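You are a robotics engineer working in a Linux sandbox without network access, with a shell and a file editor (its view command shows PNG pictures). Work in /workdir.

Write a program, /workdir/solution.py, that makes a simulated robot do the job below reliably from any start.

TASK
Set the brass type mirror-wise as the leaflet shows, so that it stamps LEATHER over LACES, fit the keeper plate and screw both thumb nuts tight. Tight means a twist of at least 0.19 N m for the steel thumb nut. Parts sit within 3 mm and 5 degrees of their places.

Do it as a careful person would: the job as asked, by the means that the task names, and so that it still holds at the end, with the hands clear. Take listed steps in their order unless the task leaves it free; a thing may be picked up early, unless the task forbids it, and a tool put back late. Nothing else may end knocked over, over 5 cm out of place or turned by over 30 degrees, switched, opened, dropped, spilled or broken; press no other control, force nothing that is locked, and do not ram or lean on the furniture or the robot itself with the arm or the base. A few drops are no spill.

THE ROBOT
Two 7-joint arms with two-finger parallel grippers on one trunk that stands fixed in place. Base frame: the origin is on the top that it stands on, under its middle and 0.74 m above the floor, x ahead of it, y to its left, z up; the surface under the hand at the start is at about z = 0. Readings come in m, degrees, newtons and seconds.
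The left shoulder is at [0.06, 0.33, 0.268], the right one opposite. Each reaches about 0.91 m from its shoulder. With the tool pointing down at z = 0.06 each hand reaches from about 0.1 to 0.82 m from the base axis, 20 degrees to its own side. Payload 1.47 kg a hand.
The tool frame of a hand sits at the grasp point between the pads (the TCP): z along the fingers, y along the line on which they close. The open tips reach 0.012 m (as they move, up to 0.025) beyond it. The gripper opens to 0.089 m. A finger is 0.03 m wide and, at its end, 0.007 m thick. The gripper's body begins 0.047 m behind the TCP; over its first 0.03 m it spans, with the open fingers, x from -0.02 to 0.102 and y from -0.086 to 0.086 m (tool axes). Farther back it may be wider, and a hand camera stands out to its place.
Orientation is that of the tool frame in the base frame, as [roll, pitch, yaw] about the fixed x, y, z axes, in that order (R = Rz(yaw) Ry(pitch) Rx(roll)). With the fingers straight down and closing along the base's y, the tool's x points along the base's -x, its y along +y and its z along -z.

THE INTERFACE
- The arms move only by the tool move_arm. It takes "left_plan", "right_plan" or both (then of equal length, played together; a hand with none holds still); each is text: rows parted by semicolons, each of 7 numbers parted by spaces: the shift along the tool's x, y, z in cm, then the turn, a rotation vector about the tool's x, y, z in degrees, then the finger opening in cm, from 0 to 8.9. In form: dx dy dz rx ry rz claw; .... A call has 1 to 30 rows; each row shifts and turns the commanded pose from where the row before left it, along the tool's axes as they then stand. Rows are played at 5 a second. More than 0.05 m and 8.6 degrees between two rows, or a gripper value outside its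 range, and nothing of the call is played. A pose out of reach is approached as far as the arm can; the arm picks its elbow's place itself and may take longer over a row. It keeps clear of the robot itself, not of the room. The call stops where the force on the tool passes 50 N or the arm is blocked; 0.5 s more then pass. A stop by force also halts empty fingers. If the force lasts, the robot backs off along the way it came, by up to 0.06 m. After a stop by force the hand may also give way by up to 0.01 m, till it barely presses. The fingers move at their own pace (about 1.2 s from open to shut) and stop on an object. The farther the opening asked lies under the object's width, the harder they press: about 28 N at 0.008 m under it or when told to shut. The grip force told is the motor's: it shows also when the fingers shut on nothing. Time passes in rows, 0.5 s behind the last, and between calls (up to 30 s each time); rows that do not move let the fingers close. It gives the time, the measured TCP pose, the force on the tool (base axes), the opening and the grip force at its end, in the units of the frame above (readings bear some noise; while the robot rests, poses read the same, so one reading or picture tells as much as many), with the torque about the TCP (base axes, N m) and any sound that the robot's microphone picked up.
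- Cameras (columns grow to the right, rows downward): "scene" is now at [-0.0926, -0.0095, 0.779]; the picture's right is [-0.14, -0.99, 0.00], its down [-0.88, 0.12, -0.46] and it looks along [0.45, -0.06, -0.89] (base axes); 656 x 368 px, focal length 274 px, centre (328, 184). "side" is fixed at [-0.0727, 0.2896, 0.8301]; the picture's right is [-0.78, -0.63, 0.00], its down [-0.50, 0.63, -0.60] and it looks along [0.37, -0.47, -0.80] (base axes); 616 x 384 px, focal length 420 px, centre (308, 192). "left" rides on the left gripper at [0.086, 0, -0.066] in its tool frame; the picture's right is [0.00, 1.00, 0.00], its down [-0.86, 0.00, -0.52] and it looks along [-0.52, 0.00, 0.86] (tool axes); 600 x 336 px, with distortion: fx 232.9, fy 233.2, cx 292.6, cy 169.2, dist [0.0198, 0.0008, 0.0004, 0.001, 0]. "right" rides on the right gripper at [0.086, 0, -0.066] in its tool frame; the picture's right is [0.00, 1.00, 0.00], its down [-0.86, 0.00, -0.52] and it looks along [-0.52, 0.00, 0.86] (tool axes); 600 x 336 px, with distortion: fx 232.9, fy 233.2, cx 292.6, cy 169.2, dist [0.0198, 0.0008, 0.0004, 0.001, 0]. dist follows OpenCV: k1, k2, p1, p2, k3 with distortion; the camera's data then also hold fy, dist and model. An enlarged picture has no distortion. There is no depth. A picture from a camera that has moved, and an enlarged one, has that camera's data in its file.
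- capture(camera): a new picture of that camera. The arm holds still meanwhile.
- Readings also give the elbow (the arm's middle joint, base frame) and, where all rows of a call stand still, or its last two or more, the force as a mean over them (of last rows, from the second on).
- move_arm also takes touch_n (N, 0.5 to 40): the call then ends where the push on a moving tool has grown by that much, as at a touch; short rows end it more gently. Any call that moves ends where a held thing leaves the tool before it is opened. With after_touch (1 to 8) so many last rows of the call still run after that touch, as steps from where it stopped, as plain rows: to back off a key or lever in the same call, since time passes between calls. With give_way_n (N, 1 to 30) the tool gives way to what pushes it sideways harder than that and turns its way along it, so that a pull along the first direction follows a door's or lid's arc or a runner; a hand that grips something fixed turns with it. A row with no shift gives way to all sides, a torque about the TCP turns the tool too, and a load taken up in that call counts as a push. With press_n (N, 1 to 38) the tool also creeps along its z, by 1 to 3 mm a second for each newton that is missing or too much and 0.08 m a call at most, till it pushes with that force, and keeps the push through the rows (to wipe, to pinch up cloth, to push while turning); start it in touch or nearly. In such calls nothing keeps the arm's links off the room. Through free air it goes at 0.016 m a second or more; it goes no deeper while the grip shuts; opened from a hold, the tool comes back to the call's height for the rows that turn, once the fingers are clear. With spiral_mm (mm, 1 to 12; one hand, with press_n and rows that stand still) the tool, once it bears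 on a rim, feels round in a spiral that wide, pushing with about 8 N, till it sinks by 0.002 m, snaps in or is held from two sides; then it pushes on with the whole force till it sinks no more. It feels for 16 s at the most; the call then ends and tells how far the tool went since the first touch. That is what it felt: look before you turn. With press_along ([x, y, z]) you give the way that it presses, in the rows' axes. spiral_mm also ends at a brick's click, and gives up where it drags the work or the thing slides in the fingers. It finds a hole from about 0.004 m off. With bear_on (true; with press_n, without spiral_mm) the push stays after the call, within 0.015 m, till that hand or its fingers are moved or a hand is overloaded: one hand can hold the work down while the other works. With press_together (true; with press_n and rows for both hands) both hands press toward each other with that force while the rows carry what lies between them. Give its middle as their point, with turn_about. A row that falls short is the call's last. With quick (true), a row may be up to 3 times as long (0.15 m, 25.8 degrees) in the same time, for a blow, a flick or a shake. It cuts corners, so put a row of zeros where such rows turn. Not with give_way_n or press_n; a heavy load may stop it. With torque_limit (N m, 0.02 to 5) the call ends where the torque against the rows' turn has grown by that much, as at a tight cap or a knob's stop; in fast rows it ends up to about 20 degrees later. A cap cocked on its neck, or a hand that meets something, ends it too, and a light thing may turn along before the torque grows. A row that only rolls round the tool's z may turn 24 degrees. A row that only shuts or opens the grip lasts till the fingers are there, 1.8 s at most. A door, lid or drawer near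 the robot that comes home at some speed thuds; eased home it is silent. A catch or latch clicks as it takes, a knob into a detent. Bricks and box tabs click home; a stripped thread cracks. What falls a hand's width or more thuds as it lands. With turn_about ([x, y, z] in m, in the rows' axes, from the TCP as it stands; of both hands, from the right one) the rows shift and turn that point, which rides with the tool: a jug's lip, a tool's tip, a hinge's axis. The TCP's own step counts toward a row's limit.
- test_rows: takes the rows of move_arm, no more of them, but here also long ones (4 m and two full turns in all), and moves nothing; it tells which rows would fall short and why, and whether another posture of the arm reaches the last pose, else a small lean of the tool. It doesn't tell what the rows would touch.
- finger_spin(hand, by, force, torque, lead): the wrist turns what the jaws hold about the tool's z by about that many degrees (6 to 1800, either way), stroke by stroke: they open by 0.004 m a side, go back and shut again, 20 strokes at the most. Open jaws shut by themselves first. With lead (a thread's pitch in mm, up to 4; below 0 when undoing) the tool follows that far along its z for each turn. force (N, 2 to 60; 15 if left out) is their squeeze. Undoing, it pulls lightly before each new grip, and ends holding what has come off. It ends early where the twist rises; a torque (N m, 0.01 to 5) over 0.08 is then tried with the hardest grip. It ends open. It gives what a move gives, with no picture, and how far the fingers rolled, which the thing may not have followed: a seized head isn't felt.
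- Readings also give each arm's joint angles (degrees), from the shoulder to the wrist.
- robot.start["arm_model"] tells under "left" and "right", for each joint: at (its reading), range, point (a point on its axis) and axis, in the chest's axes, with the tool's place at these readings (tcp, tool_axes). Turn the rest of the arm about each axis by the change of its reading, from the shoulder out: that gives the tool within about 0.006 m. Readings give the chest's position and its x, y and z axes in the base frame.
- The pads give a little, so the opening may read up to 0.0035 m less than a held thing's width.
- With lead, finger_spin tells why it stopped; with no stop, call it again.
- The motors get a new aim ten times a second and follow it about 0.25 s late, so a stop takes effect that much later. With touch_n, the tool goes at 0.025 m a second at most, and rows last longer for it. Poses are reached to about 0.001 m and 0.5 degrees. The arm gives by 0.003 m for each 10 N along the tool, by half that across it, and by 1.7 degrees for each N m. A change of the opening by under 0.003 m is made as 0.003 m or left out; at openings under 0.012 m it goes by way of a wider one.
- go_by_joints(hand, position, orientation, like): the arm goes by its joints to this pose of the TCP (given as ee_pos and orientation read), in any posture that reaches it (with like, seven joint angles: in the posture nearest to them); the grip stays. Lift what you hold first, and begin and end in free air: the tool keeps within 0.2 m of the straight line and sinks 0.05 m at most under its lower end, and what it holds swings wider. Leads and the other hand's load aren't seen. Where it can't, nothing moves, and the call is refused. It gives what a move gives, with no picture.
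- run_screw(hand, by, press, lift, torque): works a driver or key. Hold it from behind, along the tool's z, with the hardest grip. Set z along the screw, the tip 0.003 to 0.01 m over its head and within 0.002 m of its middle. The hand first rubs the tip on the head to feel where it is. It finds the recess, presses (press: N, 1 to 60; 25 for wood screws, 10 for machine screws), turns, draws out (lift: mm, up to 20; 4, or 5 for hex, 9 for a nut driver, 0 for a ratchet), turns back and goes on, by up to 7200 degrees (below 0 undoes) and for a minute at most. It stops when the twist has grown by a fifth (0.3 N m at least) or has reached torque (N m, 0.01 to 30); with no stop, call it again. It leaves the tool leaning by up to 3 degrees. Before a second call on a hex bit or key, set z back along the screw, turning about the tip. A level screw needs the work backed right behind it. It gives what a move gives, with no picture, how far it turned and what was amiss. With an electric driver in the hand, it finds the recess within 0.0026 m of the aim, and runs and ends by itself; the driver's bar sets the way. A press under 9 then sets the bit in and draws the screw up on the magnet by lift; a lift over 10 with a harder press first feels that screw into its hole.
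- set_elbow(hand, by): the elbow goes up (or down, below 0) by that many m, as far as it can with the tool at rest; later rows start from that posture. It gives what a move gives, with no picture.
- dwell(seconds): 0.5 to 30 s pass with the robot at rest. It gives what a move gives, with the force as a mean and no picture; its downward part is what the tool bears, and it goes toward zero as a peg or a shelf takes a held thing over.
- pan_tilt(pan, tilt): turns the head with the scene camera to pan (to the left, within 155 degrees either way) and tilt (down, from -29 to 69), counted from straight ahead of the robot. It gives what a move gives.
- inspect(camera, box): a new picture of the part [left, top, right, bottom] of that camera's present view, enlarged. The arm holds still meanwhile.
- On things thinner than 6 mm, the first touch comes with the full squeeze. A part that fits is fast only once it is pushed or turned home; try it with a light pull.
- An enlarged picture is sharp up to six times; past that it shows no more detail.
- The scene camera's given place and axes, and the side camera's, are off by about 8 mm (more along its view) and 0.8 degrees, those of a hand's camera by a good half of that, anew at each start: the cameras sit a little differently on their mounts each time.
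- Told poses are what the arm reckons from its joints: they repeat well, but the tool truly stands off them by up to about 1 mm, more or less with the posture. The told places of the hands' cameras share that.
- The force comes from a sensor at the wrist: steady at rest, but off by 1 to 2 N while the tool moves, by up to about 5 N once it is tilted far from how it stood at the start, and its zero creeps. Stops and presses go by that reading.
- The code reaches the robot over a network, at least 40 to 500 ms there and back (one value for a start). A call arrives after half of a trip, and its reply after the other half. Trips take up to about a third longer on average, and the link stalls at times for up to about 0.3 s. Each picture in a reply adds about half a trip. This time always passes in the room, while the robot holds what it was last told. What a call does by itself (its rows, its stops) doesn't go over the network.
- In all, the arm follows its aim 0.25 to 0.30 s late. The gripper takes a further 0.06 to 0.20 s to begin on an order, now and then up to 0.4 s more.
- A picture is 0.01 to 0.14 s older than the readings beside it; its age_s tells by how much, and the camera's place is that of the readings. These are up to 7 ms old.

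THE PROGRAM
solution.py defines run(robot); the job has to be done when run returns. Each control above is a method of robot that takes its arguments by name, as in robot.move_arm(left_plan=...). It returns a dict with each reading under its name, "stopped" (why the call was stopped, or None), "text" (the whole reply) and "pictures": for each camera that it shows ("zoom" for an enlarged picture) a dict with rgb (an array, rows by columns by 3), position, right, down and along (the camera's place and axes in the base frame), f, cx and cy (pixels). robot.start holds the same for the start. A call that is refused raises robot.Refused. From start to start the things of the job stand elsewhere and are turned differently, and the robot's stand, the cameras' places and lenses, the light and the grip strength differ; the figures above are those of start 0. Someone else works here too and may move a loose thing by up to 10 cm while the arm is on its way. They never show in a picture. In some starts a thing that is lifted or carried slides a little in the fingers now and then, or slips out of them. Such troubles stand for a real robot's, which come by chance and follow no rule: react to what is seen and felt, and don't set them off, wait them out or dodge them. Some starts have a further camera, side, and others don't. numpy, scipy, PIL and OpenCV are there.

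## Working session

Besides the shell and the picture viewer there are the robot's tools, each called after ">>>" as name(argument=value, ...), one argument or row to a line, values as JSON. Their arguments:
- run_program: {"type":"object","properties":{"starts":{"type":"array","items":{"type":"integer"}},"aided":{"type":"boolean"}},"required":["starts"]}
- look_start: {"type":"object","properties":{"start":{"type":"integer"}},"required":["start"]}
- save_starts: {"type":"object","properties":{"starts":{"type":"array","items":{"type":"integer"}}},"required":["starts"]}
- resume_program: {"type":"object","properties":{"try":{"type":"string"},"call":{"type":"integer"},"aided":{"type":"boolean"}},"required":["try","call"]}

Start 0 reads:
t: 0.0
left_ee_pos: [0.3824, 0.0841, 0.3514]
left_orientation: [-180.0, 0.0, -179.9]
left_contact_force: [0.0, 0.0, 0.0]
left_ft_torque: [0.0, 0.0, 0.0]
left_grip_width: 0.0888
left_finger_force: 0.1
left_joint angles: [42.3, -14.1, -4.3, 111.4, -1.0, 82.6, -141.7]
left_elbow: [0.0471, 0.3471, 0.565]
right_ee_pos: [0.3405, -0.314, 0.3554]
right_orientation: [-180.0, 0.1, 180.0]
right_contact_force: [0.0, 0.0, 0.0]
right_ft_torque: [0.0, 0.0, 0.0]
right_grip_width: 0.0888
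right_finger_force: 0.1
right_joint angles: [65.5, -53.3, -34.9, 127.0, -27.8, 99.5, -142.1]
right_elbow: [0.001, -0.533, 0.4779]
chest position: [-0.0, 0.0001, 0.2681]
chest axes: [[1.0, 0.0004, 0.0], [-0.0004, 1.0, 0.0], [0.0, 0.0, 1.0]]
head pan, tilt: [-8.0, 62.9]
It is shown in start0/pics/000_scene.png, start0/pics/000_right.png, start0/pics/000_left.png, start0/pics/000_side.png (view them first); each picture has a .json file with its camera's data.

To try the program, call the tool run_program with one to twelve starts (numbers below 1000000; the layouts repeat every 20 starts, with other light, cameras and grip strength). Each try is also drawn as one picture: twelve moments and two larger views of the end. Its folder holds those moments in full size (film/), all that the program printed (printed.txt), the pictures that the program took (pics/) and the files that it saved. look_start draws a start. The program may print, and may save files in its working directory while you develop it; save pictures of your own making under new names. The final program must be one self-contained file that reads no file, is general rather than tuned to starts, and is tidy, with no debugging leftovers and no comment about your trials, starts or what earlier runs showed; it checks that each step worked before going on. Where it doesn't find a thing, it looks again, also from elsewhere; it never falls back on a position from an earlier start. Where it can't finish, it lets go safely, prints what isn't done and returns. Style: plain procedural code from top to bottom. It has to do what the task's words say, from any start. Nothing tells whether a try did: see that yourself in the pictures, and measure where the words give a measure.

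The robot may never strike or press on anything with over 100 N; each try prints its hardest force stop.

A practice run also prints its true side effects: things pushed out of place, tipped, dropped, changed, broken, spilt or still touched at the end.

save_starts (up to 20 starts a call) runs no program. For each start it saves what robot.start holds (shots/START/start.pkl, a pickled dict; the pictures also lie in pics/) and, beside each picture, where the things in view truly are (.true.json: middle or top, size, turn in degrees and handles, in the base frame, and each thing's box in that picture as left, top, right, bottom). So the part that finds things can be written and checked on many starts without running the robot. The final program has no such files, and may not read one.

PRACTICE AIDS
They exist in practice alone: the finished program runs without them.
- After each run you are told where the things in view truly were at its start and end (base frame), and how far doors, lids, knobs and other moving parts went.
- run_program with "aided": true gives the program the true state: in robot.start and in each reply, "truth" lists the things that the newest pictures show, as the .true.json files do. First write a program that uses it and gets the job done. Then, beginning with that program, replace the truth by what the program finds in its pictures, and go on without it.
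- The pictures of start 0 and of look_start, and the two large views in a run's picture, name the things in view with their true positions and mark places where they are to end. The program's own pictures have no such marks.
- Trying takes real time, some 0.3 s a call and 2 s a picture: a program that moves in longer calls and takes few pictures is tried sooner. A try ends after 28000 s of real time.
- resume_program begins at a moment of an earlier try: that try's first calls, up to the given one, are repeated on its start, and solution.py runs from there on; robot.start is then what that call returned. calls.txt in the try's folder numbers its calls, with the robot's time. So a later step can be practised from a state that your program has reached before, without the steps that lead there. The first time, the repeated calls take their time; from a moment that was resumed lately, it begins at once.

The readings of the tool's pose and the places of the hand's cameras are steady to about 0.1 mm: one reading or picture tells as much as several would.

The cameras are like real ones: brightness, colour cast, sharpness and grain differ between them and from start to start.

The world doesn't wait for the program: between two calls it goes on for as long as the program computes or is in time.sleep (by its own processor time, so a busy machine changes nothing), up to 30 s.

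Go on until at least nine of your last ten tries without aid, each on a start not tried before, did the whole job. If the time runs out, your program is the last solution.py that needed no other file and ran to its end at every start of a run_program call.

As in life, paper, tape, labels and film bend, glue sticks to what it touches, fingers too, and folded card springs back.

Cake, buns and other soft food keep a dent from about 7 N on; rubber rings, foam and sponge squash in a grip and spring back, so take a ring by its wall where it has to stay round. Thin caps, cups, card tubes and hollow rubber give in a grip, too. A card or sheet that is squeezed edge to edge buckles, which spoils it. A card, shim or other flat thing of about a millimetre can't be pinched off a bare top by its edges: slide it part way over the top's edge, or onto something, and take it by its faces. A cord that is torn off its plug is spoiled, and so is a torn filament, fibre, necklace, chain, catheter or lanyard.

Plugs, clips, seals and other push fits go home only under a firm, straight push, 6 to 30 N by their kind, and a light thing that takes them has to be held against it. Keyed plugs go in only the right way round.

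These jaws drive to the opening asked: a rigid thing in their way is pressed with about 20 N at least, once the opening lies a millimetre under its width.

```bash
cd /workdir; ls -laR . | head -50; for f in start0/pics/*.json; do echo $f; cat $f; echo; done
```

```text
.:
total 16
drwxr-xr-x  4 agent agent 4096 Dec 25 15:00 .
drwxr-xr-x 22 root  root  4096 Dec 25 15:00 ..
drwxr-xr-x  2 agent agent 4096 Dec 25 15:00 pics
drwxr-xr-x  3 agent agent 4096 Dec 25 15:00 start0

./pics:
total 8
drwxr-xr-x 2 agent agent 4096 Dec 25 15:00 .
drwxr-xr-x 4 agent agent 4096 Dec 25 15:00 ..

./start0:
total 12
drwxr-xr-x 3 agent agent 4096 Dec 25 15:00 .
drwxr-xr-x 4 agent agent 4096 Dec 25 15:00 ..
drwxr-xr-x 2 agent agent 4096 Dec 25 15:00 pics

./start0/pics:
total 1452
drwxr-xr-x 2 agent agent   4096 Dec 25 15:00 .
drwxr-xr-x 3 agent agent   4096 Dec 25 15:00 ..
-rw-r--r-- 1 agent agent    270 Jan  1  1970 000_left.json
-rw-r--r-- 1 agent agent 334905 Jan  1  1970 000_left.png
-rw-r--r-- 1 agent agent    273 Jan  1  1970 000_right.json
-rw-r--r-- 1 agent agent 314500 Jan  1  1970 000_right.png
-rw-r--r-- 1 agent agent    200 Jan  1  1970 000_scene.json
-rw-r--r-- 1 agent agent 414908 Jan  1  1970 000_scene.png
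-rw-r--r-- 1 agent agent    199 Jan  1  1970 000_side.json
-rw-r--r-- 1 agent agent 392178 Jan  1  1970 000_side.png
start0/pics/000_left.json
{"position": [0.2953, 0.0842, 0.4176], "right": [-0.0014, 1.0, -0.0003], "down": [0.856, 0.0014, 0.5169], "along": [0.5169, 0.0005, -0.856], "f": 232.9, "cx": 292.6, "cy": 169.2, "fy": 233.2, "dist": [0.0198, 0.0008, 0.0004, 0.001, 0], "model": "radial", "age_s": 0.118}
start0/pics/000_right.json
{"position": [0.2536, -0.3144, 0.4211], "right": [-0.0008, 1.0, -0.0001], "down": [0.8557, 0.0008, 0.5175], "along": [0.5175, 0.0003, -0.8557], "f": 232.9, "cx": 292.6, "cy": 169.2, "fy": 233.2, "dist": [0.0198, 0.0008, 0.0004, 0.001, 0], "model": "radial", "age_s": 0.109}
start0/pics/000_scene.json
{"position": [-0.0926, -0.0095, 0.779], "right": [-0.1394, -0.9902, 0.0], "down": [-0.8812, 0.1241, -0.4562], "along": [0.4517, -0.0636, -0.8899], "f": 274.0, "cx": 328.0, "cy": 184.0, "age_s": 0.097}
start0/pics/000_side.json
{"position": [-0.0727, 0.2896, 0.8301], "right": [-0.7796, -0.6263, 0.0], "down": [-0.5024, 0.6253, -0.5971], "along": [0.374, -0.4655, -0.8022], "f": 420.1, "cx": 308.0, "cy": 192.0, "age_s": 0.115}
```

View /workdir/start0/pics/000_scene.png

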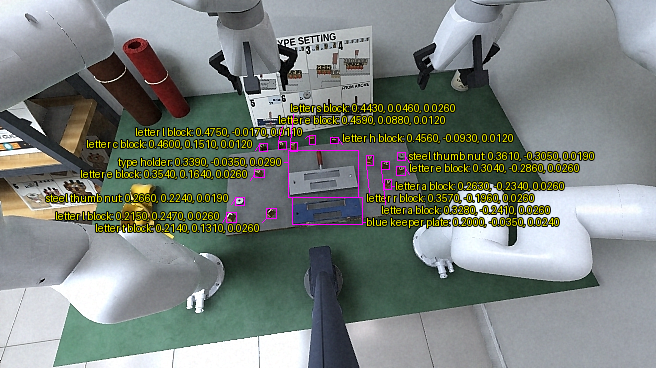

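View /workdir/start0/pics/000_right.png

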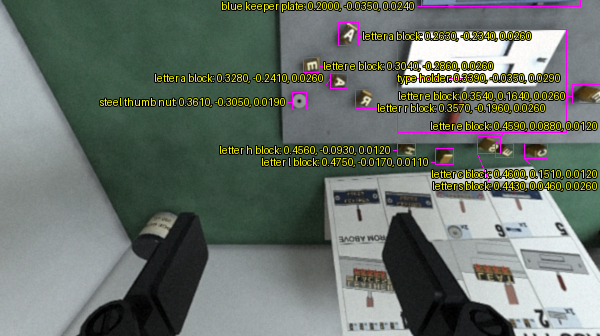

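View /workdir/start0/pics/000_left.png

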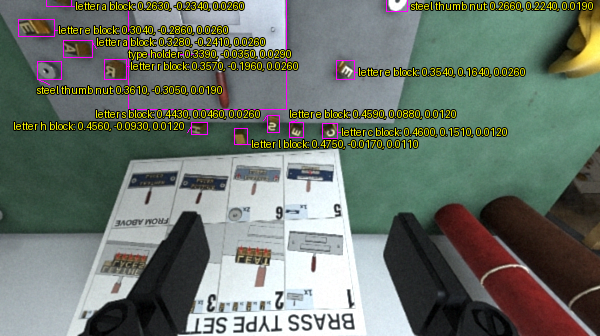

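View /workdir/start0/pics/000_side.png

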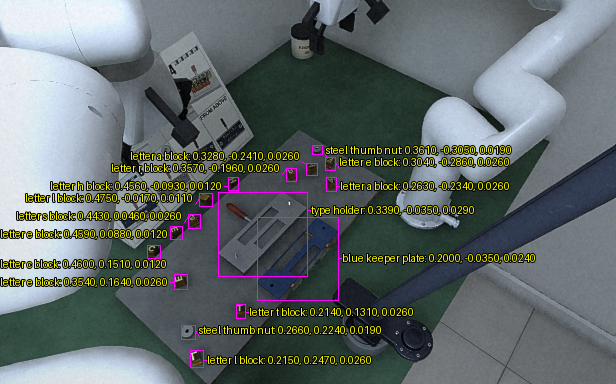

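>>> save_starts(
  starts=[0,1,2,3,4,5,6,7,8,9,10,11,12,13,14,15,16,17,18,19],
)

```text
shots/0: start.pkl, pics/000_scene.true.json, pics/000_right.true.json, pics/000_left.true.json, pics/000_side.true.json
shots/1: start.pkl, pics/000_scene.true.json, pics/000_right.true.json, pics/000_left.true.json, pics/000_side.true.json
shots/2: start.pkl, pics/000_scene.true.json, pics/000_right.true.json, pics/000_left.true.json, pics/000_side.true.json
shots/3: start.pkl, pics/000_scene.true.json, pics/000_right.true.json, pics/000_left.true.json, pics/000_side.true.json
shots/4: start.pkl, pics/000_scene.true.json, pics/000_right.true.json, pics/000_left.true.json, pics/000_side.true.json
shots/5: start.pkl, pics/000_scene.true.json, pics/000_right.true.json, pics/000_left.true.json, pics/000_side.true.json
shots/6: start.pkl, pics/000_scene.true.json, pics/000_right.true.json, pics/000_left.true.json, pics/000_side.true.json
shots/7: start.pkl, pics/000_scene.true.json, pics/000_right.true.json, pics/000_left.true.json, pics/000_side.true.json
shots/8: start.pkl, pics/000_scene.true.json, pics/000_right.true.json, pics/000_left.true.json, pics/000_side.true.json
shots/9: start.pkl, pics/000_scene.true.json, pics/000_right.true.json, pics/000_left.true.json, pics/000_side.true.json
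shots/10: start.pkl, pics/000_scene.true.json, pics/000_right.true.json, pics/000_left.true.json, pics/000_side.true.json
shots/11: start.pkl, pics/000_scene.true.json, pics/000_right.true.json, pics/000_left.true.json, pics/000_side.true.json
shots/12: start.pkl, pics/000_scene.true.json, pics/000_right.true.json, pics/000_left.true.json, pics/000_side.true.json
shots/13: start.pkl, pics/000_scene.true.json, pics/000_right.true.json, pics/000_left.true.json, pics/000_side.true.json
shots/14: start.pkl, pics/000_scene.true.json, pics/000_right.true.json, pics/000_left.true.json, pics/000_side.true.json
shots/15: start.pkl, pics/000_scene.true.json, pics/000_right.true.json, pics/000_left.true.json, pics/000_side.true.json
shots/16: start.pkl, pics/000_scene.true.json, pics/000_right.true.json, pics/000_left.true.json, pics/000_side.true.json
shots/17: start.pkl, pics/000_scene.true.json, pics/000_right.true.json, pics/000_left.true.json, pics/000_side.true.json
shots/18: start.pkl, pics/000_scene.true.json, pics/000_right.true.json, pics/000_left.true.json, pics/000_side.true.json
shots/19: start.pkl, pics/000_scene.true.json, pics/000_right.true.json, pics/000_left.true.json, pics/000_side.true.json
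```

```bash
cd /workdir; ls -R shots | head -40; nproc; free -g; python3 -c "import cv2, scipy, numpy, PIL; print(cv2.__version__, scipy.__version__, numpy.__version__, PIL.__version__)"; python3 --version; pip list 2>/dev/null
```

```text
shots:
0
1
10
11
12
13
14
15
16
17
18
19
2
3
4
5
6
7
8
9

shots/0:
pics
start.pkl

shots/0/pics:
000_left.json
000_left.png
000_left.true.json
000_right.json
000_right.png
000_right.true.json
000_scene.json
000_scene.png
000_scene.true.json
000_side.json
000_side.png
000_side.true.json

2
               total        used        free      shared  buff/cache   available
Mem:               3           0           3           0           0           3
Swap:              0           0           0
4.12.0 1.16.1 2.3.5 12.3.0
Python 3.13.15
```

```bash
cd /workdir; python3 -c "
import json,pickle
d=json.load(open('shots/0/pics/000_scene.true.json'))
for t in (d if isinstance(d,list) else d.items()): print(t)
s=pickle.load(open('shots/0/start.pkl','rb'))
for k,v in s.items():
    if k=='pictures':
        for c,p in v.items(): print(c,{a:(b if a!='rgb' else b.shape) for a,b in p.items()})
    else: print(k,':',v)
"
```

```text
('time_s', 0.0)
('things', [{'name': 'type holder', 'centre': [0.339, -0.035, 0.029], 'size': [0.21, 0.154, 0.029], 'yaw': -90.0, 'tilt': 0, 'foot_top_z': [0.014, 0.043], 'box': [288, 150, 358, 197]}, {'name': 'letter l block', 'centre': [0.475, -0.017, 0.011], 'size': [0.016, 0.023, 0.024], 'yaw': -85.0, 'tilt': 100, 'foot_top_z': [-0.003, 0.024], 'box': [309, 135, 315, 144]}, {'name': 'letter e block', 'centre': [0.354, 0.164, 0.026], 'size': [0.016, 0.023, 0.024], 'yaw': 150.0, 'tilt': 0, 'foot_top_z': [0.014, 0.039], 'box': [254, 169, 264, 177]}, {'name': 'letter a block', 'centre': [0.263, -0.234, 0.026], 'size':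 [0.016, 0.023, 0.024], 'yaw': 61.0, 'tilt': 0, 'foot_top_z': [0.014, 0.039], 'box': [384, 179, 391, 189]}, {'name': 'letter t block', 'centre': [0.214, 0.131, 0.026], 'size': [0.016, 0.023, 0.024], 'yaw': -136.0, 'tilt': 0, 'foot_top_z': [0.014, 0.039], 'box': [266, 208, 276, 218]}, {'name': 'letter h block', 'centre': [0.456, -0.093, 0.012], 'size': [0.016, 0.023, 0.024], 'yaw': -15.0, 'tilt': 0, 'foot_top_z': [0.0, 0.025], 'box': [330, 137, 338, 143]}, {'name': 'letter e block', 'centre': [0.459, 0.088, 0.012], 'size': [0.016, 0.023, 0.024], 'yaw': -25.0, 'tilt': 0, 'foot_top_z': [0.0, 0.025], 'box': [278, 141, 286, 149]}, {'name': 'letter r block', 'centre': [0.357, -0.196, 0.026], 'size': [0.016, 0.023, 0.024], 'yaw': 64.0, 'tilt': 0, 'foot_top_z': [0.014, 0.039], 'box': [366, 155, 373, 165]}, {'name': 'letter l block', 'centre': [0.215, 0.247, 0.026], 'size': [0.016, 0.023, 0.024], 'yaw': 60.0, 'tilt': 0, 'foot_top_z': [0.014, 0.039], 'box': [226, 212, 236, 222]}, {'name': 'letter a block', 'centre': [0.328, -0.241, 0.026], 'size': [0.016, 0.023, 0.024], 'yaw': -13.0, 'tilt': 0, 'foot_top_z': [0.014, 0.039], 'box': [381, 161, 389, 169]}, {'name': 'letter c block', 'centre': [0.46, 0.151, 0.012], 'size': [0.016, 0.023, 0.024], 'yaw': 28.0, 'tilt': 0, 'foot_top_z': [0.0, 0.025], 'box': [259, 143, 267, 151]}, {'name': 'letter e block', 'centre': [0.304, -0.286, 0.026], 'size': [0.016, 0.023, 0.024], 'yaw': -170.0, 'tilt': 0, 'foot_top_z': [0.014, 0.039], 'box': [396, 166, 405, 175]}, {'name': 'letter s block', 'centre': [0.443, 0.046, 0.026], 'size': [0.016, 0.023, 0.024], 'yaw': 72.0, 'tilt': 0, 'foot_top_z': [0.014, 0.039], 'box': [290, 142, 297, 151]}, {'name': 'blue keeper plate', 'centre': [0.2, -0.035, 0.024], 'size': [0.204, 0.06, 0.004], 'yaw': -90.0, 'tilt':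 0, 'foot_top_z': [0.022, 0.026], 'box': [292, 197, 362, 224]}, {'name': 'steel thumb nut', 'centre': [0.266, 0.224, 0.019], 'size': [0.025, 0.025, 0.01], 'yaw': -47.0, 'tilt': 0, 'foot_top_z': [0.014, 0.024], 'box': [235, 197, 244, 205]}, {'name': 'steel thumb nut', 'centre': [0.361, -0.305, 0.019], 'size': [0.025, 0.025, 0.01], 'yaw': -8.0, 'tilt': 0, 'foot_top_z': [0.014, 0.024], 'box': [397, 152, 405, 160]}])
stopped : None
text : t: 0.0
left_ee_pos: [0.3824, 0.0841, 0.3514]
left_orientation: [-180.0, 0.0, -179.9]
left_contact_force: [0.0, 0.0, 0.0]
left_ft_torque: [0.0, 0.0, 0.0]
left_grip_width: 0.0888
left_finger_force: 0.1
left_joint angles: [42.3, -14.1, -4.3, 111.4, -1.0, 82.6, -141.7]
left_elbow: [0.0471, 0.3471, 0.565]
right_ee_pos: [0.3405, -0.314, 0.3554]
right_orientation: [-180.0, 0.1, 180.0]
right_contact_force: [0.0, 0.0, 0.0]
right_ft_torque: [0.0, 0.0, 0.0]
right_grip_width: 0.0888
right_finger_force: 0.1
right_joint angles: [65.5, -53.3, -34.9, 127.0, -27.8, 99.5, -142.1]
right_elbow: [0.001, -0.533, 0.4779]
chest position: [-0.0, 0.0001, 0.2681]
chest axes: [[1.0, 0.0004, 0.0], [-0.0004, 1.0, 0.0], [0.0, 0.0, 1.0]]
head pan, tilt: [-8.0, 62.9]
t : 0.0
left_ee_pos : [0.3824, 0.0841, 0.3514]
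left_orientation : [-180.0, 0.0, -179.9]
left_contact_force : [0.0, 0.0, 0.0]
left_ft_torque : [0.0, 0.0, 0.0]
left_grip_width : 0.0888
left_finger_force : 0.1
left_joint angles : [42.3, -14.1, -4.3, 111.4, -1.0, 82.6, -141.7]
left_elbow : [0.0471, 0.3471, 0.565]
right_ee_pos : [0.3405, -0.314, 0.3554]
right_orientation : [-180.0, 0.1, 180.0]
right_contact_force : [0.0, 0.0, 0.0]
right_ft_torque : [0.0, 0.0, 0.0]
right_grip_width : 0.0888
right_finger_force : 0.1
right_joint angles : [65.5, -53.3, -34.9, 127.0, -27.8, 99.5, -142.1]
right_elbow : [0.001, -0.533, 0.4779]
chest position : [-0.0, 0.0001, 0.2681]
chest axes : [[1.0, 0.0004, 0.0], [-0.0004, 1.0, 0.0], [0.0, 0.0, 1.0]]
head pan, tilt : [-8.0, 62.9]
scene {'position': array([-0.0926, -0.0095,  0.779 ]), 'right': array([-0.1394, -0.9902,  0.    ]), 'down': array([-0.8812,  0.1241, -0.4562]), 'along': array([ 0.4517, -0.0636, -0.8899]), 'f': 274.0, 'cx': 328.0, 'cy': 184.0, 'age_s': 0.097, 'rgb': (368, 656, 3)}
right {'position': array([ 0.2536, -0.3144,  0.4211]), 'right': array([-8.e-04,  1.e+00, -1.e-04]), 'down': array([8.557e-01, 8.000e-04, 5.175e-01]), 'along': array([ 5.175e-01,  3.000e-04, -8.557e-01]), 'f': 232.9, 'cx': 292.6, 'cy': 169.2, 'fy': 233.2, 'dist': array([0.0198, 0.0008, 0.0004, 0.001 , 0.    ]), 'model': 'radial', 'age_s': 0.109, 'rgb': (336, 600, 3)}
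left {'position': array([0.2953, 0.0842, 0.4176]), 'right': array([-1.4e-03,  1.0e+00, -3.0e-04]), 'down': array([0.856 , 0.0014, 0.5169]), 'along': array([ 5.169e-01,  5.000e-04, -8.560e-01]), 'f': 232.9, 'cx': 292.6, 'cy': 169.2, 'fy': 233.2, 'dist': array([0.0198, 0.0008, 0.0004, 0.001 , 0.    ]), 'model': 'radial', 'age_s': 0.118, 'rgb': (336, 600, 3)}
side {'position': array([-0.0727,  0.2896,  0.8301]), 'right': array([-0.7796, -0.6263,  0.    ]), 'down': array([-0.5024,  0.6253, -0.5971]), 'along': array([ 0.374 , -0.4655, -0.8022]), 'f': 420.1, 'cx': 308.0, 'cy': 192.0, 'age_s': 0.115, 'rgb': (384, 616, 3)}
arm_model : {'left': {'at': [42.25, -14.09, -4.26, 111.41, -1.03, 82.59, -141.72], 'range': [[-175.0, 175.0], [-116.0, 118.0], [-175.0, 175.0], [-3.0, 181.0], [-175.0, 175.0], [-95.0, 178.0], [-175.0, 175.0]], 'point': [[0.06, 0.33, 0.0], [0.06, 0.33, 0.0], [0.0072, 0.378, 0.2842], [0.0474, 0.3467, 0.297], [0.3228, 0.1314, 0.33], [0.3228, 0.1314, 0.33], [0.3825, 0.0842, 0.2331]], 'axis': [[0.0, 0.0, -1.0], [0.6724, 0.7402, 0.0], [0.1802, -0.1637, -0.9699], [0.6172, 0.7866, -0.0181], [-0.7788, 0.6141, 0.128], [0.6191, 0.7853, -0.0003], [-0.0006, 0.0008, 1.0]], 'slides': [False, False, False, False, False, False, False], 'tcp': [0.3826, 0.0841, 0.0833], 'tool_axes': [[-1.0, -0.0005, -0.0006], [-0.0005, 1.0, -0.0008], [0.0006, -0.0008, -1.0]]}, 'right': {'at': [65.48, -53.27, -34.88, 126.98, -27.76, 99.51, -142.12], 'range': [[-175.0, 175.0], [-116.0, 118.0], [-175.0, 175.0], [-3.0, 181.0], [-175.0, 175.0], [-95.0, 178.0], [-175.0, 175.0]], 'point': [[0.06, -0.33, 0.0], [0.06, -0.33, 0.0], [-0.0375, -0.5437, 0.1752], [0.0005, -0.5327, 0.2098], [0.2803, -0.3607, 0.3342], [0.2803, -0.3607, 0.3342], [0.3404, -0.3141, 0.2372]], 'axis': [[0.0, 0.0, 1.0], [-0.9098, 0.415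, 0.0], [-0.3326, -0.7292, 0.598], [-0.6045, 0.6516, 0.4583], [0.7783, 0.6056, 0.1656], [-0.6139, 0.7894, -0.0012], [0.001, -0.0007, -1.0]], 'slides': [False, False, False, False, False, False, False], 'tcp': [0.3405, -0.3142, 0.0874], 'tool_axes': [[-1.0, 0.0001, -0.001], [0.0001, 1.0, -0.0007], [0.001, -0.0007, -1.0]]}}
```

```bash
cd /workdir; mkdir -p tmp; python3 -c "
import cv2,numpy as np
ims=[cv2.imread(f'shots/{i}/pics/000_scene.png') for i in range(20)]
print([i.shape for i in ims])
ims=[cv2.resize(i,(656,368)) for i in ims]
for k in range(0,20,10):
    cv2.imwrite(f'tmp/scenes{k}.png',np.vstack([np.hstack(ims[k+j:k+j+2]) for j in range(0,10,2)]))
"
```

```text
[(368, 656, 3), (368, 656, 3), (368, 656, 3), (368, 656, 3), (368, 656, 3), (368, 656, 3), (368, 656, 3), (368, 656, 3), (368, 656, 3), (368, 656, 3), (368, 656, 3), (368, 656, 3), (368, 656, 3), (368, 656, 3), (368, 656, 3), (368, 656, 3), (368, 656, 3), (368, 656, 3), (368, 656, 3), (368, 656, 3)]
```

View /workdir/tmp/scenes0.png

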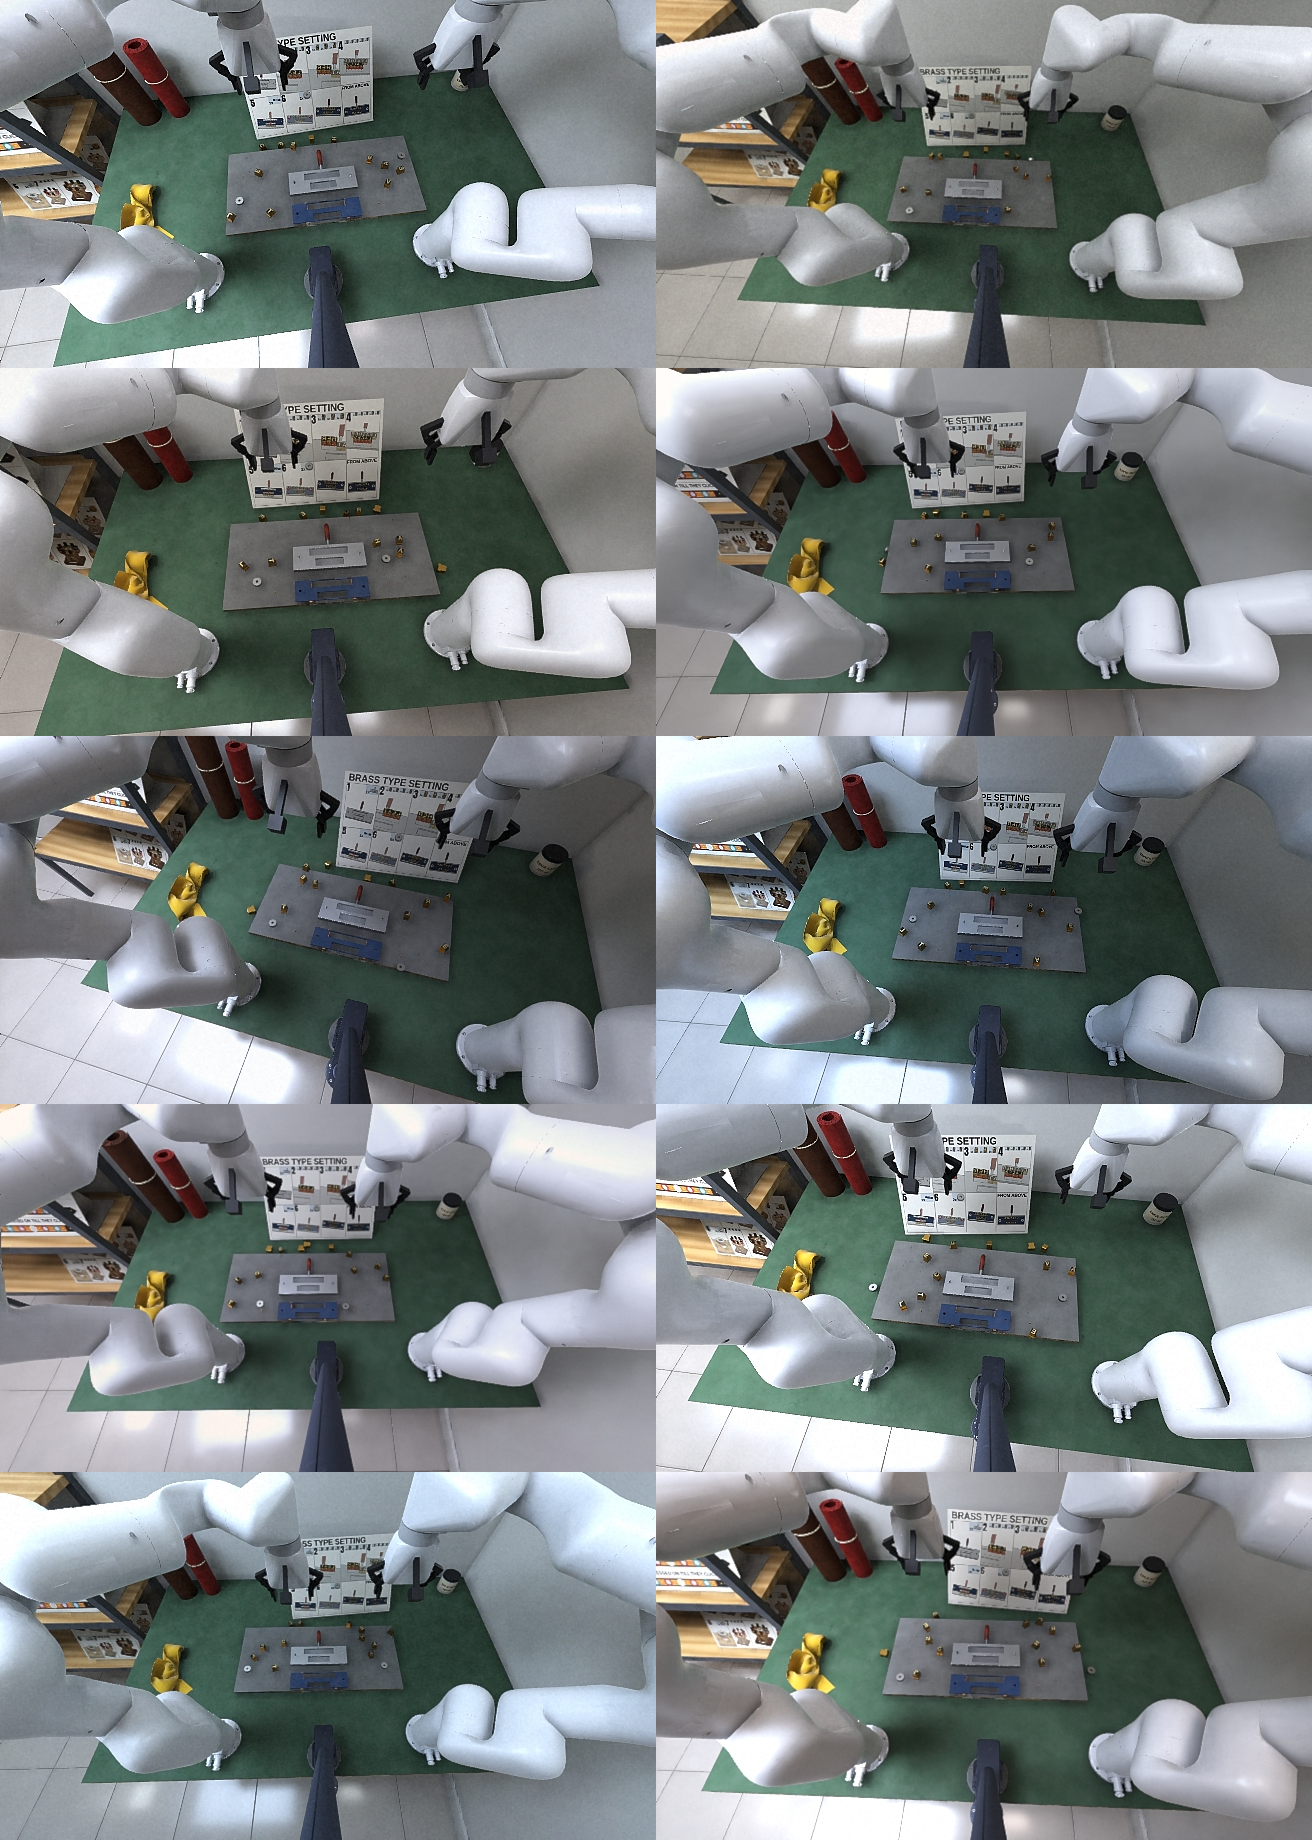

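View /workdir/tmp/scenes10.png

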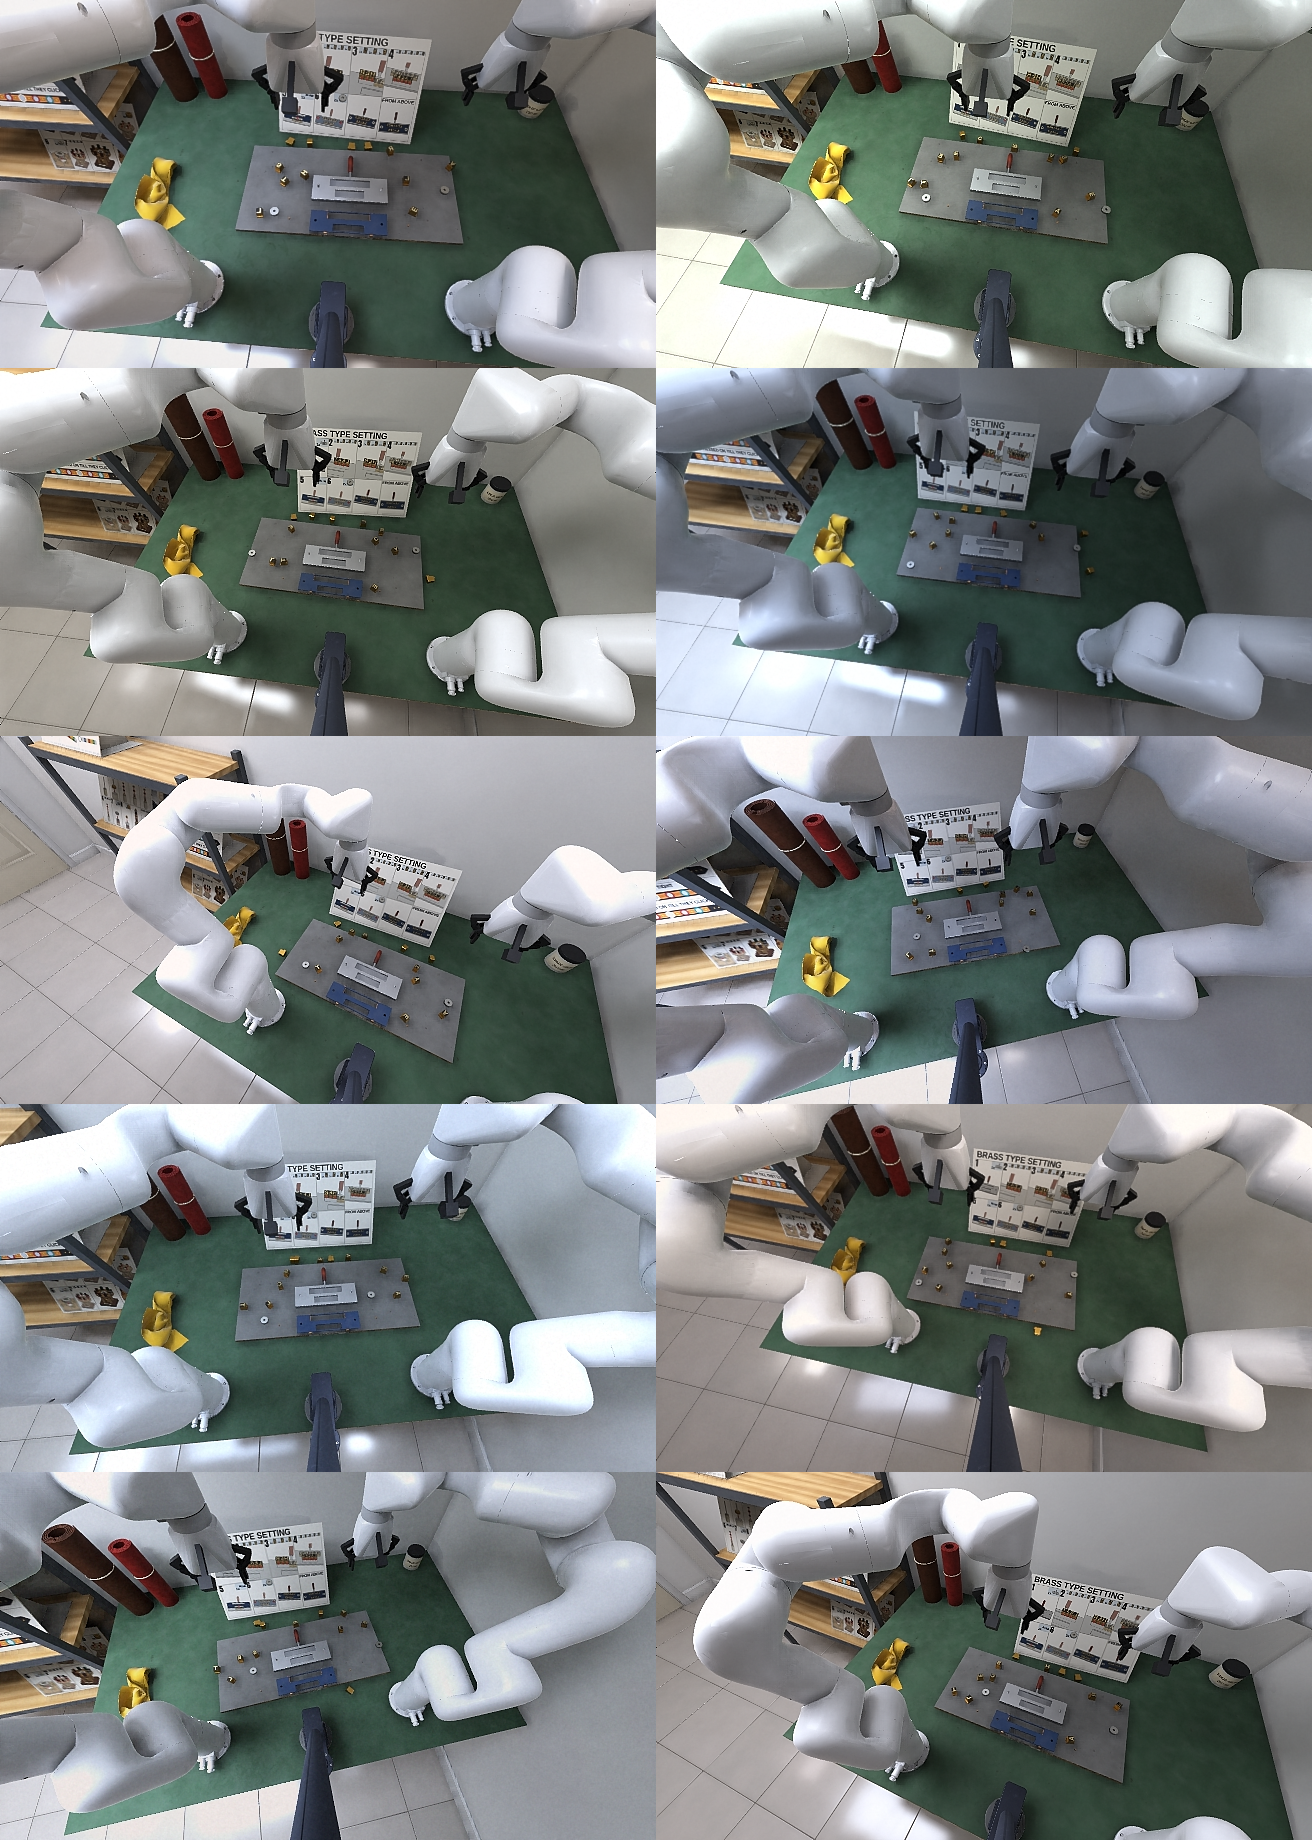

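```bash
cd /workdir; python3 -c "
import json,pickle,glob
for i in range(20):
    s=pickle.load(open(f'shots/{i}/start.pkl','rb'))
    T={}
    for f in glob.glob(f'shots/{i}/pics/*.true.json'):
        for t in json.load(open(f))['things']:
            T[(t['name'],tuple(t['centre']))]=t
    print(i,len(T),list(s['pictures']),s['left_ee_pos'],s['right_ee_pos'],s['head pan, tilt'],s['chest position'])
    o=''
    for k in sorted(T):
        t=T[k]
        n=t['name'].replace('letter ','').replace(' block','').replace('steel thumb ','').replace('blue keeper ','').replace('type ','')
        c=t['centre']
        o+=f\"{n}({c[0]*1000:.0f},{c[1]*1000:.0f},{c[2]*1000:.0f};{t['yaw']:.0f}\"+(f\" TILT{t['tilt']}\" if t['tilt'] else '')+') '
    print('   ',o)
"
```

```text
0 16 ['scene', 'right', 'left', 'side'] [0.3824, 0.0841, 0.3514] [0.3405, -0.314, 0.3554] [-8.0, 62.9] [-0.0, 0.0001, 0.2681]
    plate(200,-35,24;-90) a(263,-234,26;61) a(328,-241,26;-13) c(460,151,12;28) e(304,-286,26;-170) e(354,164,26;150) e(459,88,12;-25) h(456,-93,12;-15) l(215,247,26;60) l(475,-17,11;-85 TILT100) r(357,-196,26;64) s(443,46,26;72) t(214,131,26;-136) nut(266,224,19;-47) nut(361,-305,19;-8) holder(339,-35,29;-90) 
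1 16 ['scene', 'right', 'left', 'side'] [0.4008, 0.2307, 0.2948] [0.4377, -0.1496, 0.2658] [2.8, 61.4] [-0.0, -0.0003, 0.2679]
    plate(200,65,24;-90) a(220,-64,26;179) a(477,-62,11;85 TILT100) c(395,-96,26;-59) e(361,-220,26;58) e(441,210,26;95) e(468,108,8;-51 TILT90) h(488,27,12;-89 TILT180) l(277,232,26;-170) l(363,-134,26;82) r(462,-105,12;40) s(442,245,26;70) t(285,329,26;-145) nut(204,289,19;-149) nut(452,-159,13;116 TILT56) holder(339,65,29;-90) 
2 16 ['scene', 'right', 'left', 'side'] [0.4534, 0.0902, 0.2532] [0.3558, -0.2959, 0.3424] [-4.1, 61.5] [-0.0, -0.0, 0.268]
    plate(200,-35,24;-90) a(298,-244,26;-117) a(340,-250,26;-90) c(457,-103,12;173) e(244,-361,8;57 TILT90) e(460,36,12;-55) e(460,165,12;-34) h(335,-181,26;-166) l(289,213,26;135) l(471,-206,8;95 TILT90) r(463,-143,12;-93) s(481,-28,11;86 TILT100) t(294,132,26;-173) nut(238,173,19;24) nut(283,-201,19;13) holder(339,-35,29;-90) 
3 16 ['scene', 'right', 'left', 'side'] [0.447, 0.1204, 0.2863] [0.4027, -0.2279, 0.2939] [-0.3, 59.9] [-0.0001, 0.0002, 0.268]
    plate(250,15,24;-90) a(363,-165,26;14) a(406,-234,26;-90) c(512,207,12;57) e(390,230,26;-90) e(450,-245,26;107) e(526,164,11;-108 TILT100) h(520,-17,8;131 TILT90) l(325,328,12;-117) l(514,62,12;-164) r(490,-73,26;-173) s(409,149,26;163) t(292,171,26;-113) nut(313,-153,19;128) nut(372,323,12;-58 TILT54) holder(389,15,29;-90) 
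4 16 ['scene', 'right', 'left', 'side'] [0.335, 0.2033, 0.3625] [0.4363, -0.1538, 0.2961] [15.2, 60.7] [0.0002, -0.0002, 0.2681]
    plate(250,65,24;-90) a(489,-212,26;-110) a(511,-33,12;122) c(492,264,26;-15) e(307,-213,26;50) e(433,213,26;102) e(442,258,26;-112) h(514,51,8;-16 TILT90) l(292,387,8;98 TILT90) l(390,-95,26;-90) r(450,-150,26;-90) s(536,196,11;-103 TILT100) t(316,281,26;-85) nut(219,-100,19;-57) nut(260,300,19;157) holder(389,65,29;-90) 
5 16 ['scene', 'right', 'left', 'side'] [0.3812, 0.0906, 0.3312] [0.3446, -0.1867, 0.3531] [4.2, 58.9] [0.0, 0.0002, 0.2678]
    plate(250,15,24;-90) a(234,-133,26;90) a(509,-202,12;-102) c(491,-21,26;-173) e(362,-246,26;89) e(415,225,26;57) e(494,41,26;-21) h(529,132,11;99 TILT100) l(305,296,26;-126) l(415,-154,26;-69) r(432,-116,26;-102) s(512,182,12;-42) t(258,226,26;-124) nut(357,276,19;116) nut(433,-282,19;-114) holder(389,15,29;-90) 
6 16 ['scene', 'right', 'left', 'side'] [0.3467, 0.1819, 0.3606] [0.3721, -0.1222, 0.3091] [0.1, 62.0] [-0.0001, -0.0, 0.268]
    plate(200,65,24;-90) a(326,-221,26;169) a(432,-90,26;-20) c(342,253,26;22) e(376,-195,26;-25) e(471,227,8;151 TILT90) e(473,100,8;-127 TILT90) h(490,77,8;91 TILT90) l(319,322,26;140) l(476,-21,11;-89 TILT100) r(360,-105,26;123) s(460,180,12;103) t(227,331,26;-118) nut(215,-67,19;63) nut(227,233,19;102) holder(339,65,29;-90) 
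7 16 ['scene', 'right', 'left', 'side'] [0.4166, 0.2016, 0.293] [0.4557, -0.1797, 0.2604] [6.7, 62.6] [-0.0002, 0.0001, 0.268]
    plate(200,65,24;-90) a(387,-219,26;-112) a(398,-138,26;89) c(318,197,26;150) e(172,-103,26;-116) e(383,242,26;65) e(440,166,26;-170) h(467,51,11;-90 TILT100) l(210,278,26;121) l(476,-134,11;64 TILT100) r(478,-89,8;157 TILT90) s(470,264,8;146 TILT90) t(246,231,26;-180) nut(266,390,5;21 TILT180) nut(294,-189,19;-9) holder(339,65,29;-90) 
8 16 ['scene', 'right', 'left', 'side'] [0.3834, 0.0796, 0.308] [0.3406, -0.1914, 0.3576] [-0.6, 59.6] [0.0002, -0.0, 0.2681]
    plate(250,15,24;-90) a(349,-182,26;-73) a(390,-200,26;-90) c(409,151,26;88) e(390,230,26;-90) e(454,-275,26;-45) e(508,131,12;-78) h(426,-156,26;-47) l(347,259,26;-50) l(494,-111,26;-127) r(464,-159,26;18) s(512,93,12;80) t(300,176,26;-164) nut(302,277,19;88) nut(305,-227,19;17) holder(389,15,29;-90) 
9 16 ['scene', 'right', 'left', 'side'] [0.4331, 0.1615, 0.2957] [0.3645, -0.1432, 0.3228] [2.0, 59.6] [-0.0, 0.0, 0.268]
    plate(250,15,24;-90) a(330,-157,26;-76) a(474,-116,26;34) c(361,160,26;86) e(385,-271,26;-170) e(449,215,26;-50) e(508,195,12;32) h(392,-143,26;140) l(275,220,26;79) l(485,-161,26;-19) r(450,-200,26;-90) s(398,201,26;9) t(355,343,8;131 TILT90) nut(267,270,19;31) nut(317,-312,5;-67 TILT180) holder(389,15,29;-90) 
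10 16 ['scene', 'right', 'left', 'side'] [0.3802, 0.0926, 0.3171] [0.46, -0.3211, 0.2792] [3.8, 60.2] [0.0001, 0.0, 0.2678]
    plate(247,-29,24;-89) a(448,-323,26;41) a(516,-79,8;-157 TILT90) c(511,-29,8;162 TILT90) e(292,-203,26;155) e(515,102,11;94 TILT100) e(516,163,8;-12 TILT90) h(386,104,26;-36) l(258,211,26;-80) l(389,-188,26;-89) r(491,-145,26;-68) s(406,180,26;65) t(360,158,26;58) nut(267,173,19;-10) nut(368,-296,19;-114) holder(386,-28,29;-89) 
11 16 ['scene', 'right', 'left', 'side'] [0.383, 0.0812, 0.3064] [0.393, -0.2443, 0.3304] [10.0, 59.9] [0.0001, -0.0001, 0.2678]
    plate(250,15,24;-90) a(280,-140,26;-121) a(470,-114,26;71) c(511,123,12;80) e(349,-237,26;26) e(411,233,26;-98) e(428,186,26;99) h(526,188,11;-70 TILT100) l(309,300,26;65) l(521,-197,11;-105 TILT100) r(488,5,26;178) s(469,-154,26;-143) t(309,261,26;19) nut(267,244,19;27) nut(315,-282,19;93) holder(389,15,29;-90) 
12 16 ['scene', 'right', 'left', 'side'] [0.3671, 0.1364, 0.352] [0.4068, -0.2214, 0.3061] [6.3, 59.7] [0.0001, 0.0, 0.2679]
    plate(240,33,24;-91) a(307,-297,8;-33 TILT90) a(395,-177,26;114) c(428,-107,26;130) e(246,-108,26;-33) e(444,201,26;-38) e(510,207,8;21 TILT90) h(523,135,11;-102 TILT100) l(301,237,26;83) l(510,-62,12;-2) r(470,-127,26;-94) s(518,57,11;84 TILT100) t(305,200,26;9) nut(328,319,19;21) nut(409,-251,19;170) holder(379,30,29;-91) 
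13 16 ['scene', 'right', 'left', 'side'] [0.3672, 0.1367, 0.3458] [0.3514, -0.172, 0.3537] [6.4, 60.1] [-0.0001, 0.0001, 0.268]
    plate(250,15,24;-90) a(315,-323,11;28 TILT100) a(419,-154,26;100) c(390,175,26;-90) e(459,232,26;128) e(464,-314,11;15 TILT100) e(520,137,8;-4 TILT90) h(467,-123,26;-37) l(370,298,26;-126) l(446,172,26;7) r(516,-11,8;24 TILT90) s(519,85,8;-52 TILT90) t(333,218,26;-130) nut(252,275,19;-124) nut(394,-279,19;-144) holder(389,15,29;-90) 
14 16 ['scene', 'right', 'left', 'side'] [0.4549, 0.2267, 0.2582] [0.4155, -0.204, 0.2573] [27.0, 52.2] [0.0001, -0.0001, 0.268]
    plate(200,65,24;-90) a(285,-185,26;56) a(357,-81,26;-141) c(467,264,8;-37 TILT90) e(221,-81,26;-24) e(394,223,26;-113) e(458,142,12;15) h(404,-71,26;77) l(250,392,8;-88 TILT90) l(476,-12,11;-110 TILT100) r(476,-113,11;102 TILT100) s(444,192,26;-6) t(246,236,26;-30) nut(242,284,19;-179) nut(331,-193,19;-131) holder(339,65,29;-90) 
15 16 ['scene', 'right', 'left', 'side'] [0.3784, 0.1011, 0.353] [0.327, -0.2156, 0.3613] [-11.5, 59.4] [0.0, 0.0002, 0.268]
    plate(250,-70,24;-91) a(358,-310,26;-10) a(464,-216,26;-4) c(409,86,26;-110) e(448,-327,26;-5) e(451,119,26;-20) e(537,-162,12;-159 TILT180) h(530,-48,11;115 TILT100) l(271,164,26;127) l(481,-280,26;-144) r(426,-201,26;87) s(497,133,26;72) t(269,87,26;177) nut(218,-241,19;-117) nut(344,136,19;128) holder(389,-71,29;-91) 
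16 16 ['scene', 'right', 'left', 'side'] [0.3843, 0.0765, 0.333] [0.3741, -0.2731, 0.3625] [-4.6, 59.0] [0.0002, 0.0, 0.2681]
    plate(250,-35,24;-90) a(329,-281,26;-179) a(515,-135,12;168) c(401,122,26;-74) e(394,-326,26;-10) e(509,-27,12;162) e(525,62,11;-97 TILT100) h(524,79,11;88 TILT100) l(329,159,26;-52) l(517,-68,8;-31 TILT90) r(436,-255,26;-31) s(453,99,26;67) t(329,244,26;180) nut(275,173,19;-9) nut(340,-192,19;45) holder(389,-35,29;-90) 
17 16 ['scene', 'right', 'left', 'side'] [0.3431, 0.1889, 0.345] [0.4249, -0.183, 0.2948] [11.4, 64.4] [0.0001, 0.0001, 0.2681]
    plate(200,49,24;-89) a(289,-221,26;4) a(473,48,8;38 TILT90) c(472,93,11;103 TILT100) e(139,-128,8;0 TILT90) e(375,265,26;-96) e(425,264,26;57) h(463,-139,8;-4 TILT90) l(221,242,26;-107) l(331,-81,26;49) r(402,-117,26;128) s(320,230,26;-132) t(279,314,26;-92) nut(227,322,19;-94) nut(381,-238,19;-136) holder(339,51,29;-89) 
18 16 ['scene', 'right', 'left', 'side'] [0.3638, 0.1454, 0.3564] [0.4444, -0.254, 0.2656] [-12.2, 63.5] [-0.0001, -0.0001, 0.2679]
    plate(190,-2,24;-88) a(128,-142,11;133 TILT100) a(441,-196,26;-55) c(461,129,11;-85 TILT100) e(321,218,26;-88) e(373,-262,26;-23) e(429,0,26;8) h(475,150,8;59 TILT90) l(246,253,26;-33) l(371,-166,26;89) r(471,-108,11;76 TILT100) s(329,163,26;113) t(296,301,26;-93) nut(267,177,19;7) nut(277,-293,19;-63) holder(328,3,29;-88) 
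19 16 ['scene', 'right', 'left', 'side'] [0.3603, 0.1517, 0.3412] [0.4215, -0.1914, 0.289] [22.6, 53.0] [-0.0, 0.0001, 0.268]
    plate(248,27,24;-90) a(272,-112,26;18) a(522,-37,8;-54 TILT90) c(388,187,26;-90) e(372,227,26;-152) e(445,-234,26;-117) e(524,142,8;-2 TILT90) h(513,19,12;-86) l(278,228,26;-121) l(517,-93,8;-46 TILT90) r(449,-151,26;7) s(448,187,26;-90) t(285,287,26;127) nut(326,188,19;134) nut(357,-231,19;-124) holder(387,27,29;-90) 
```

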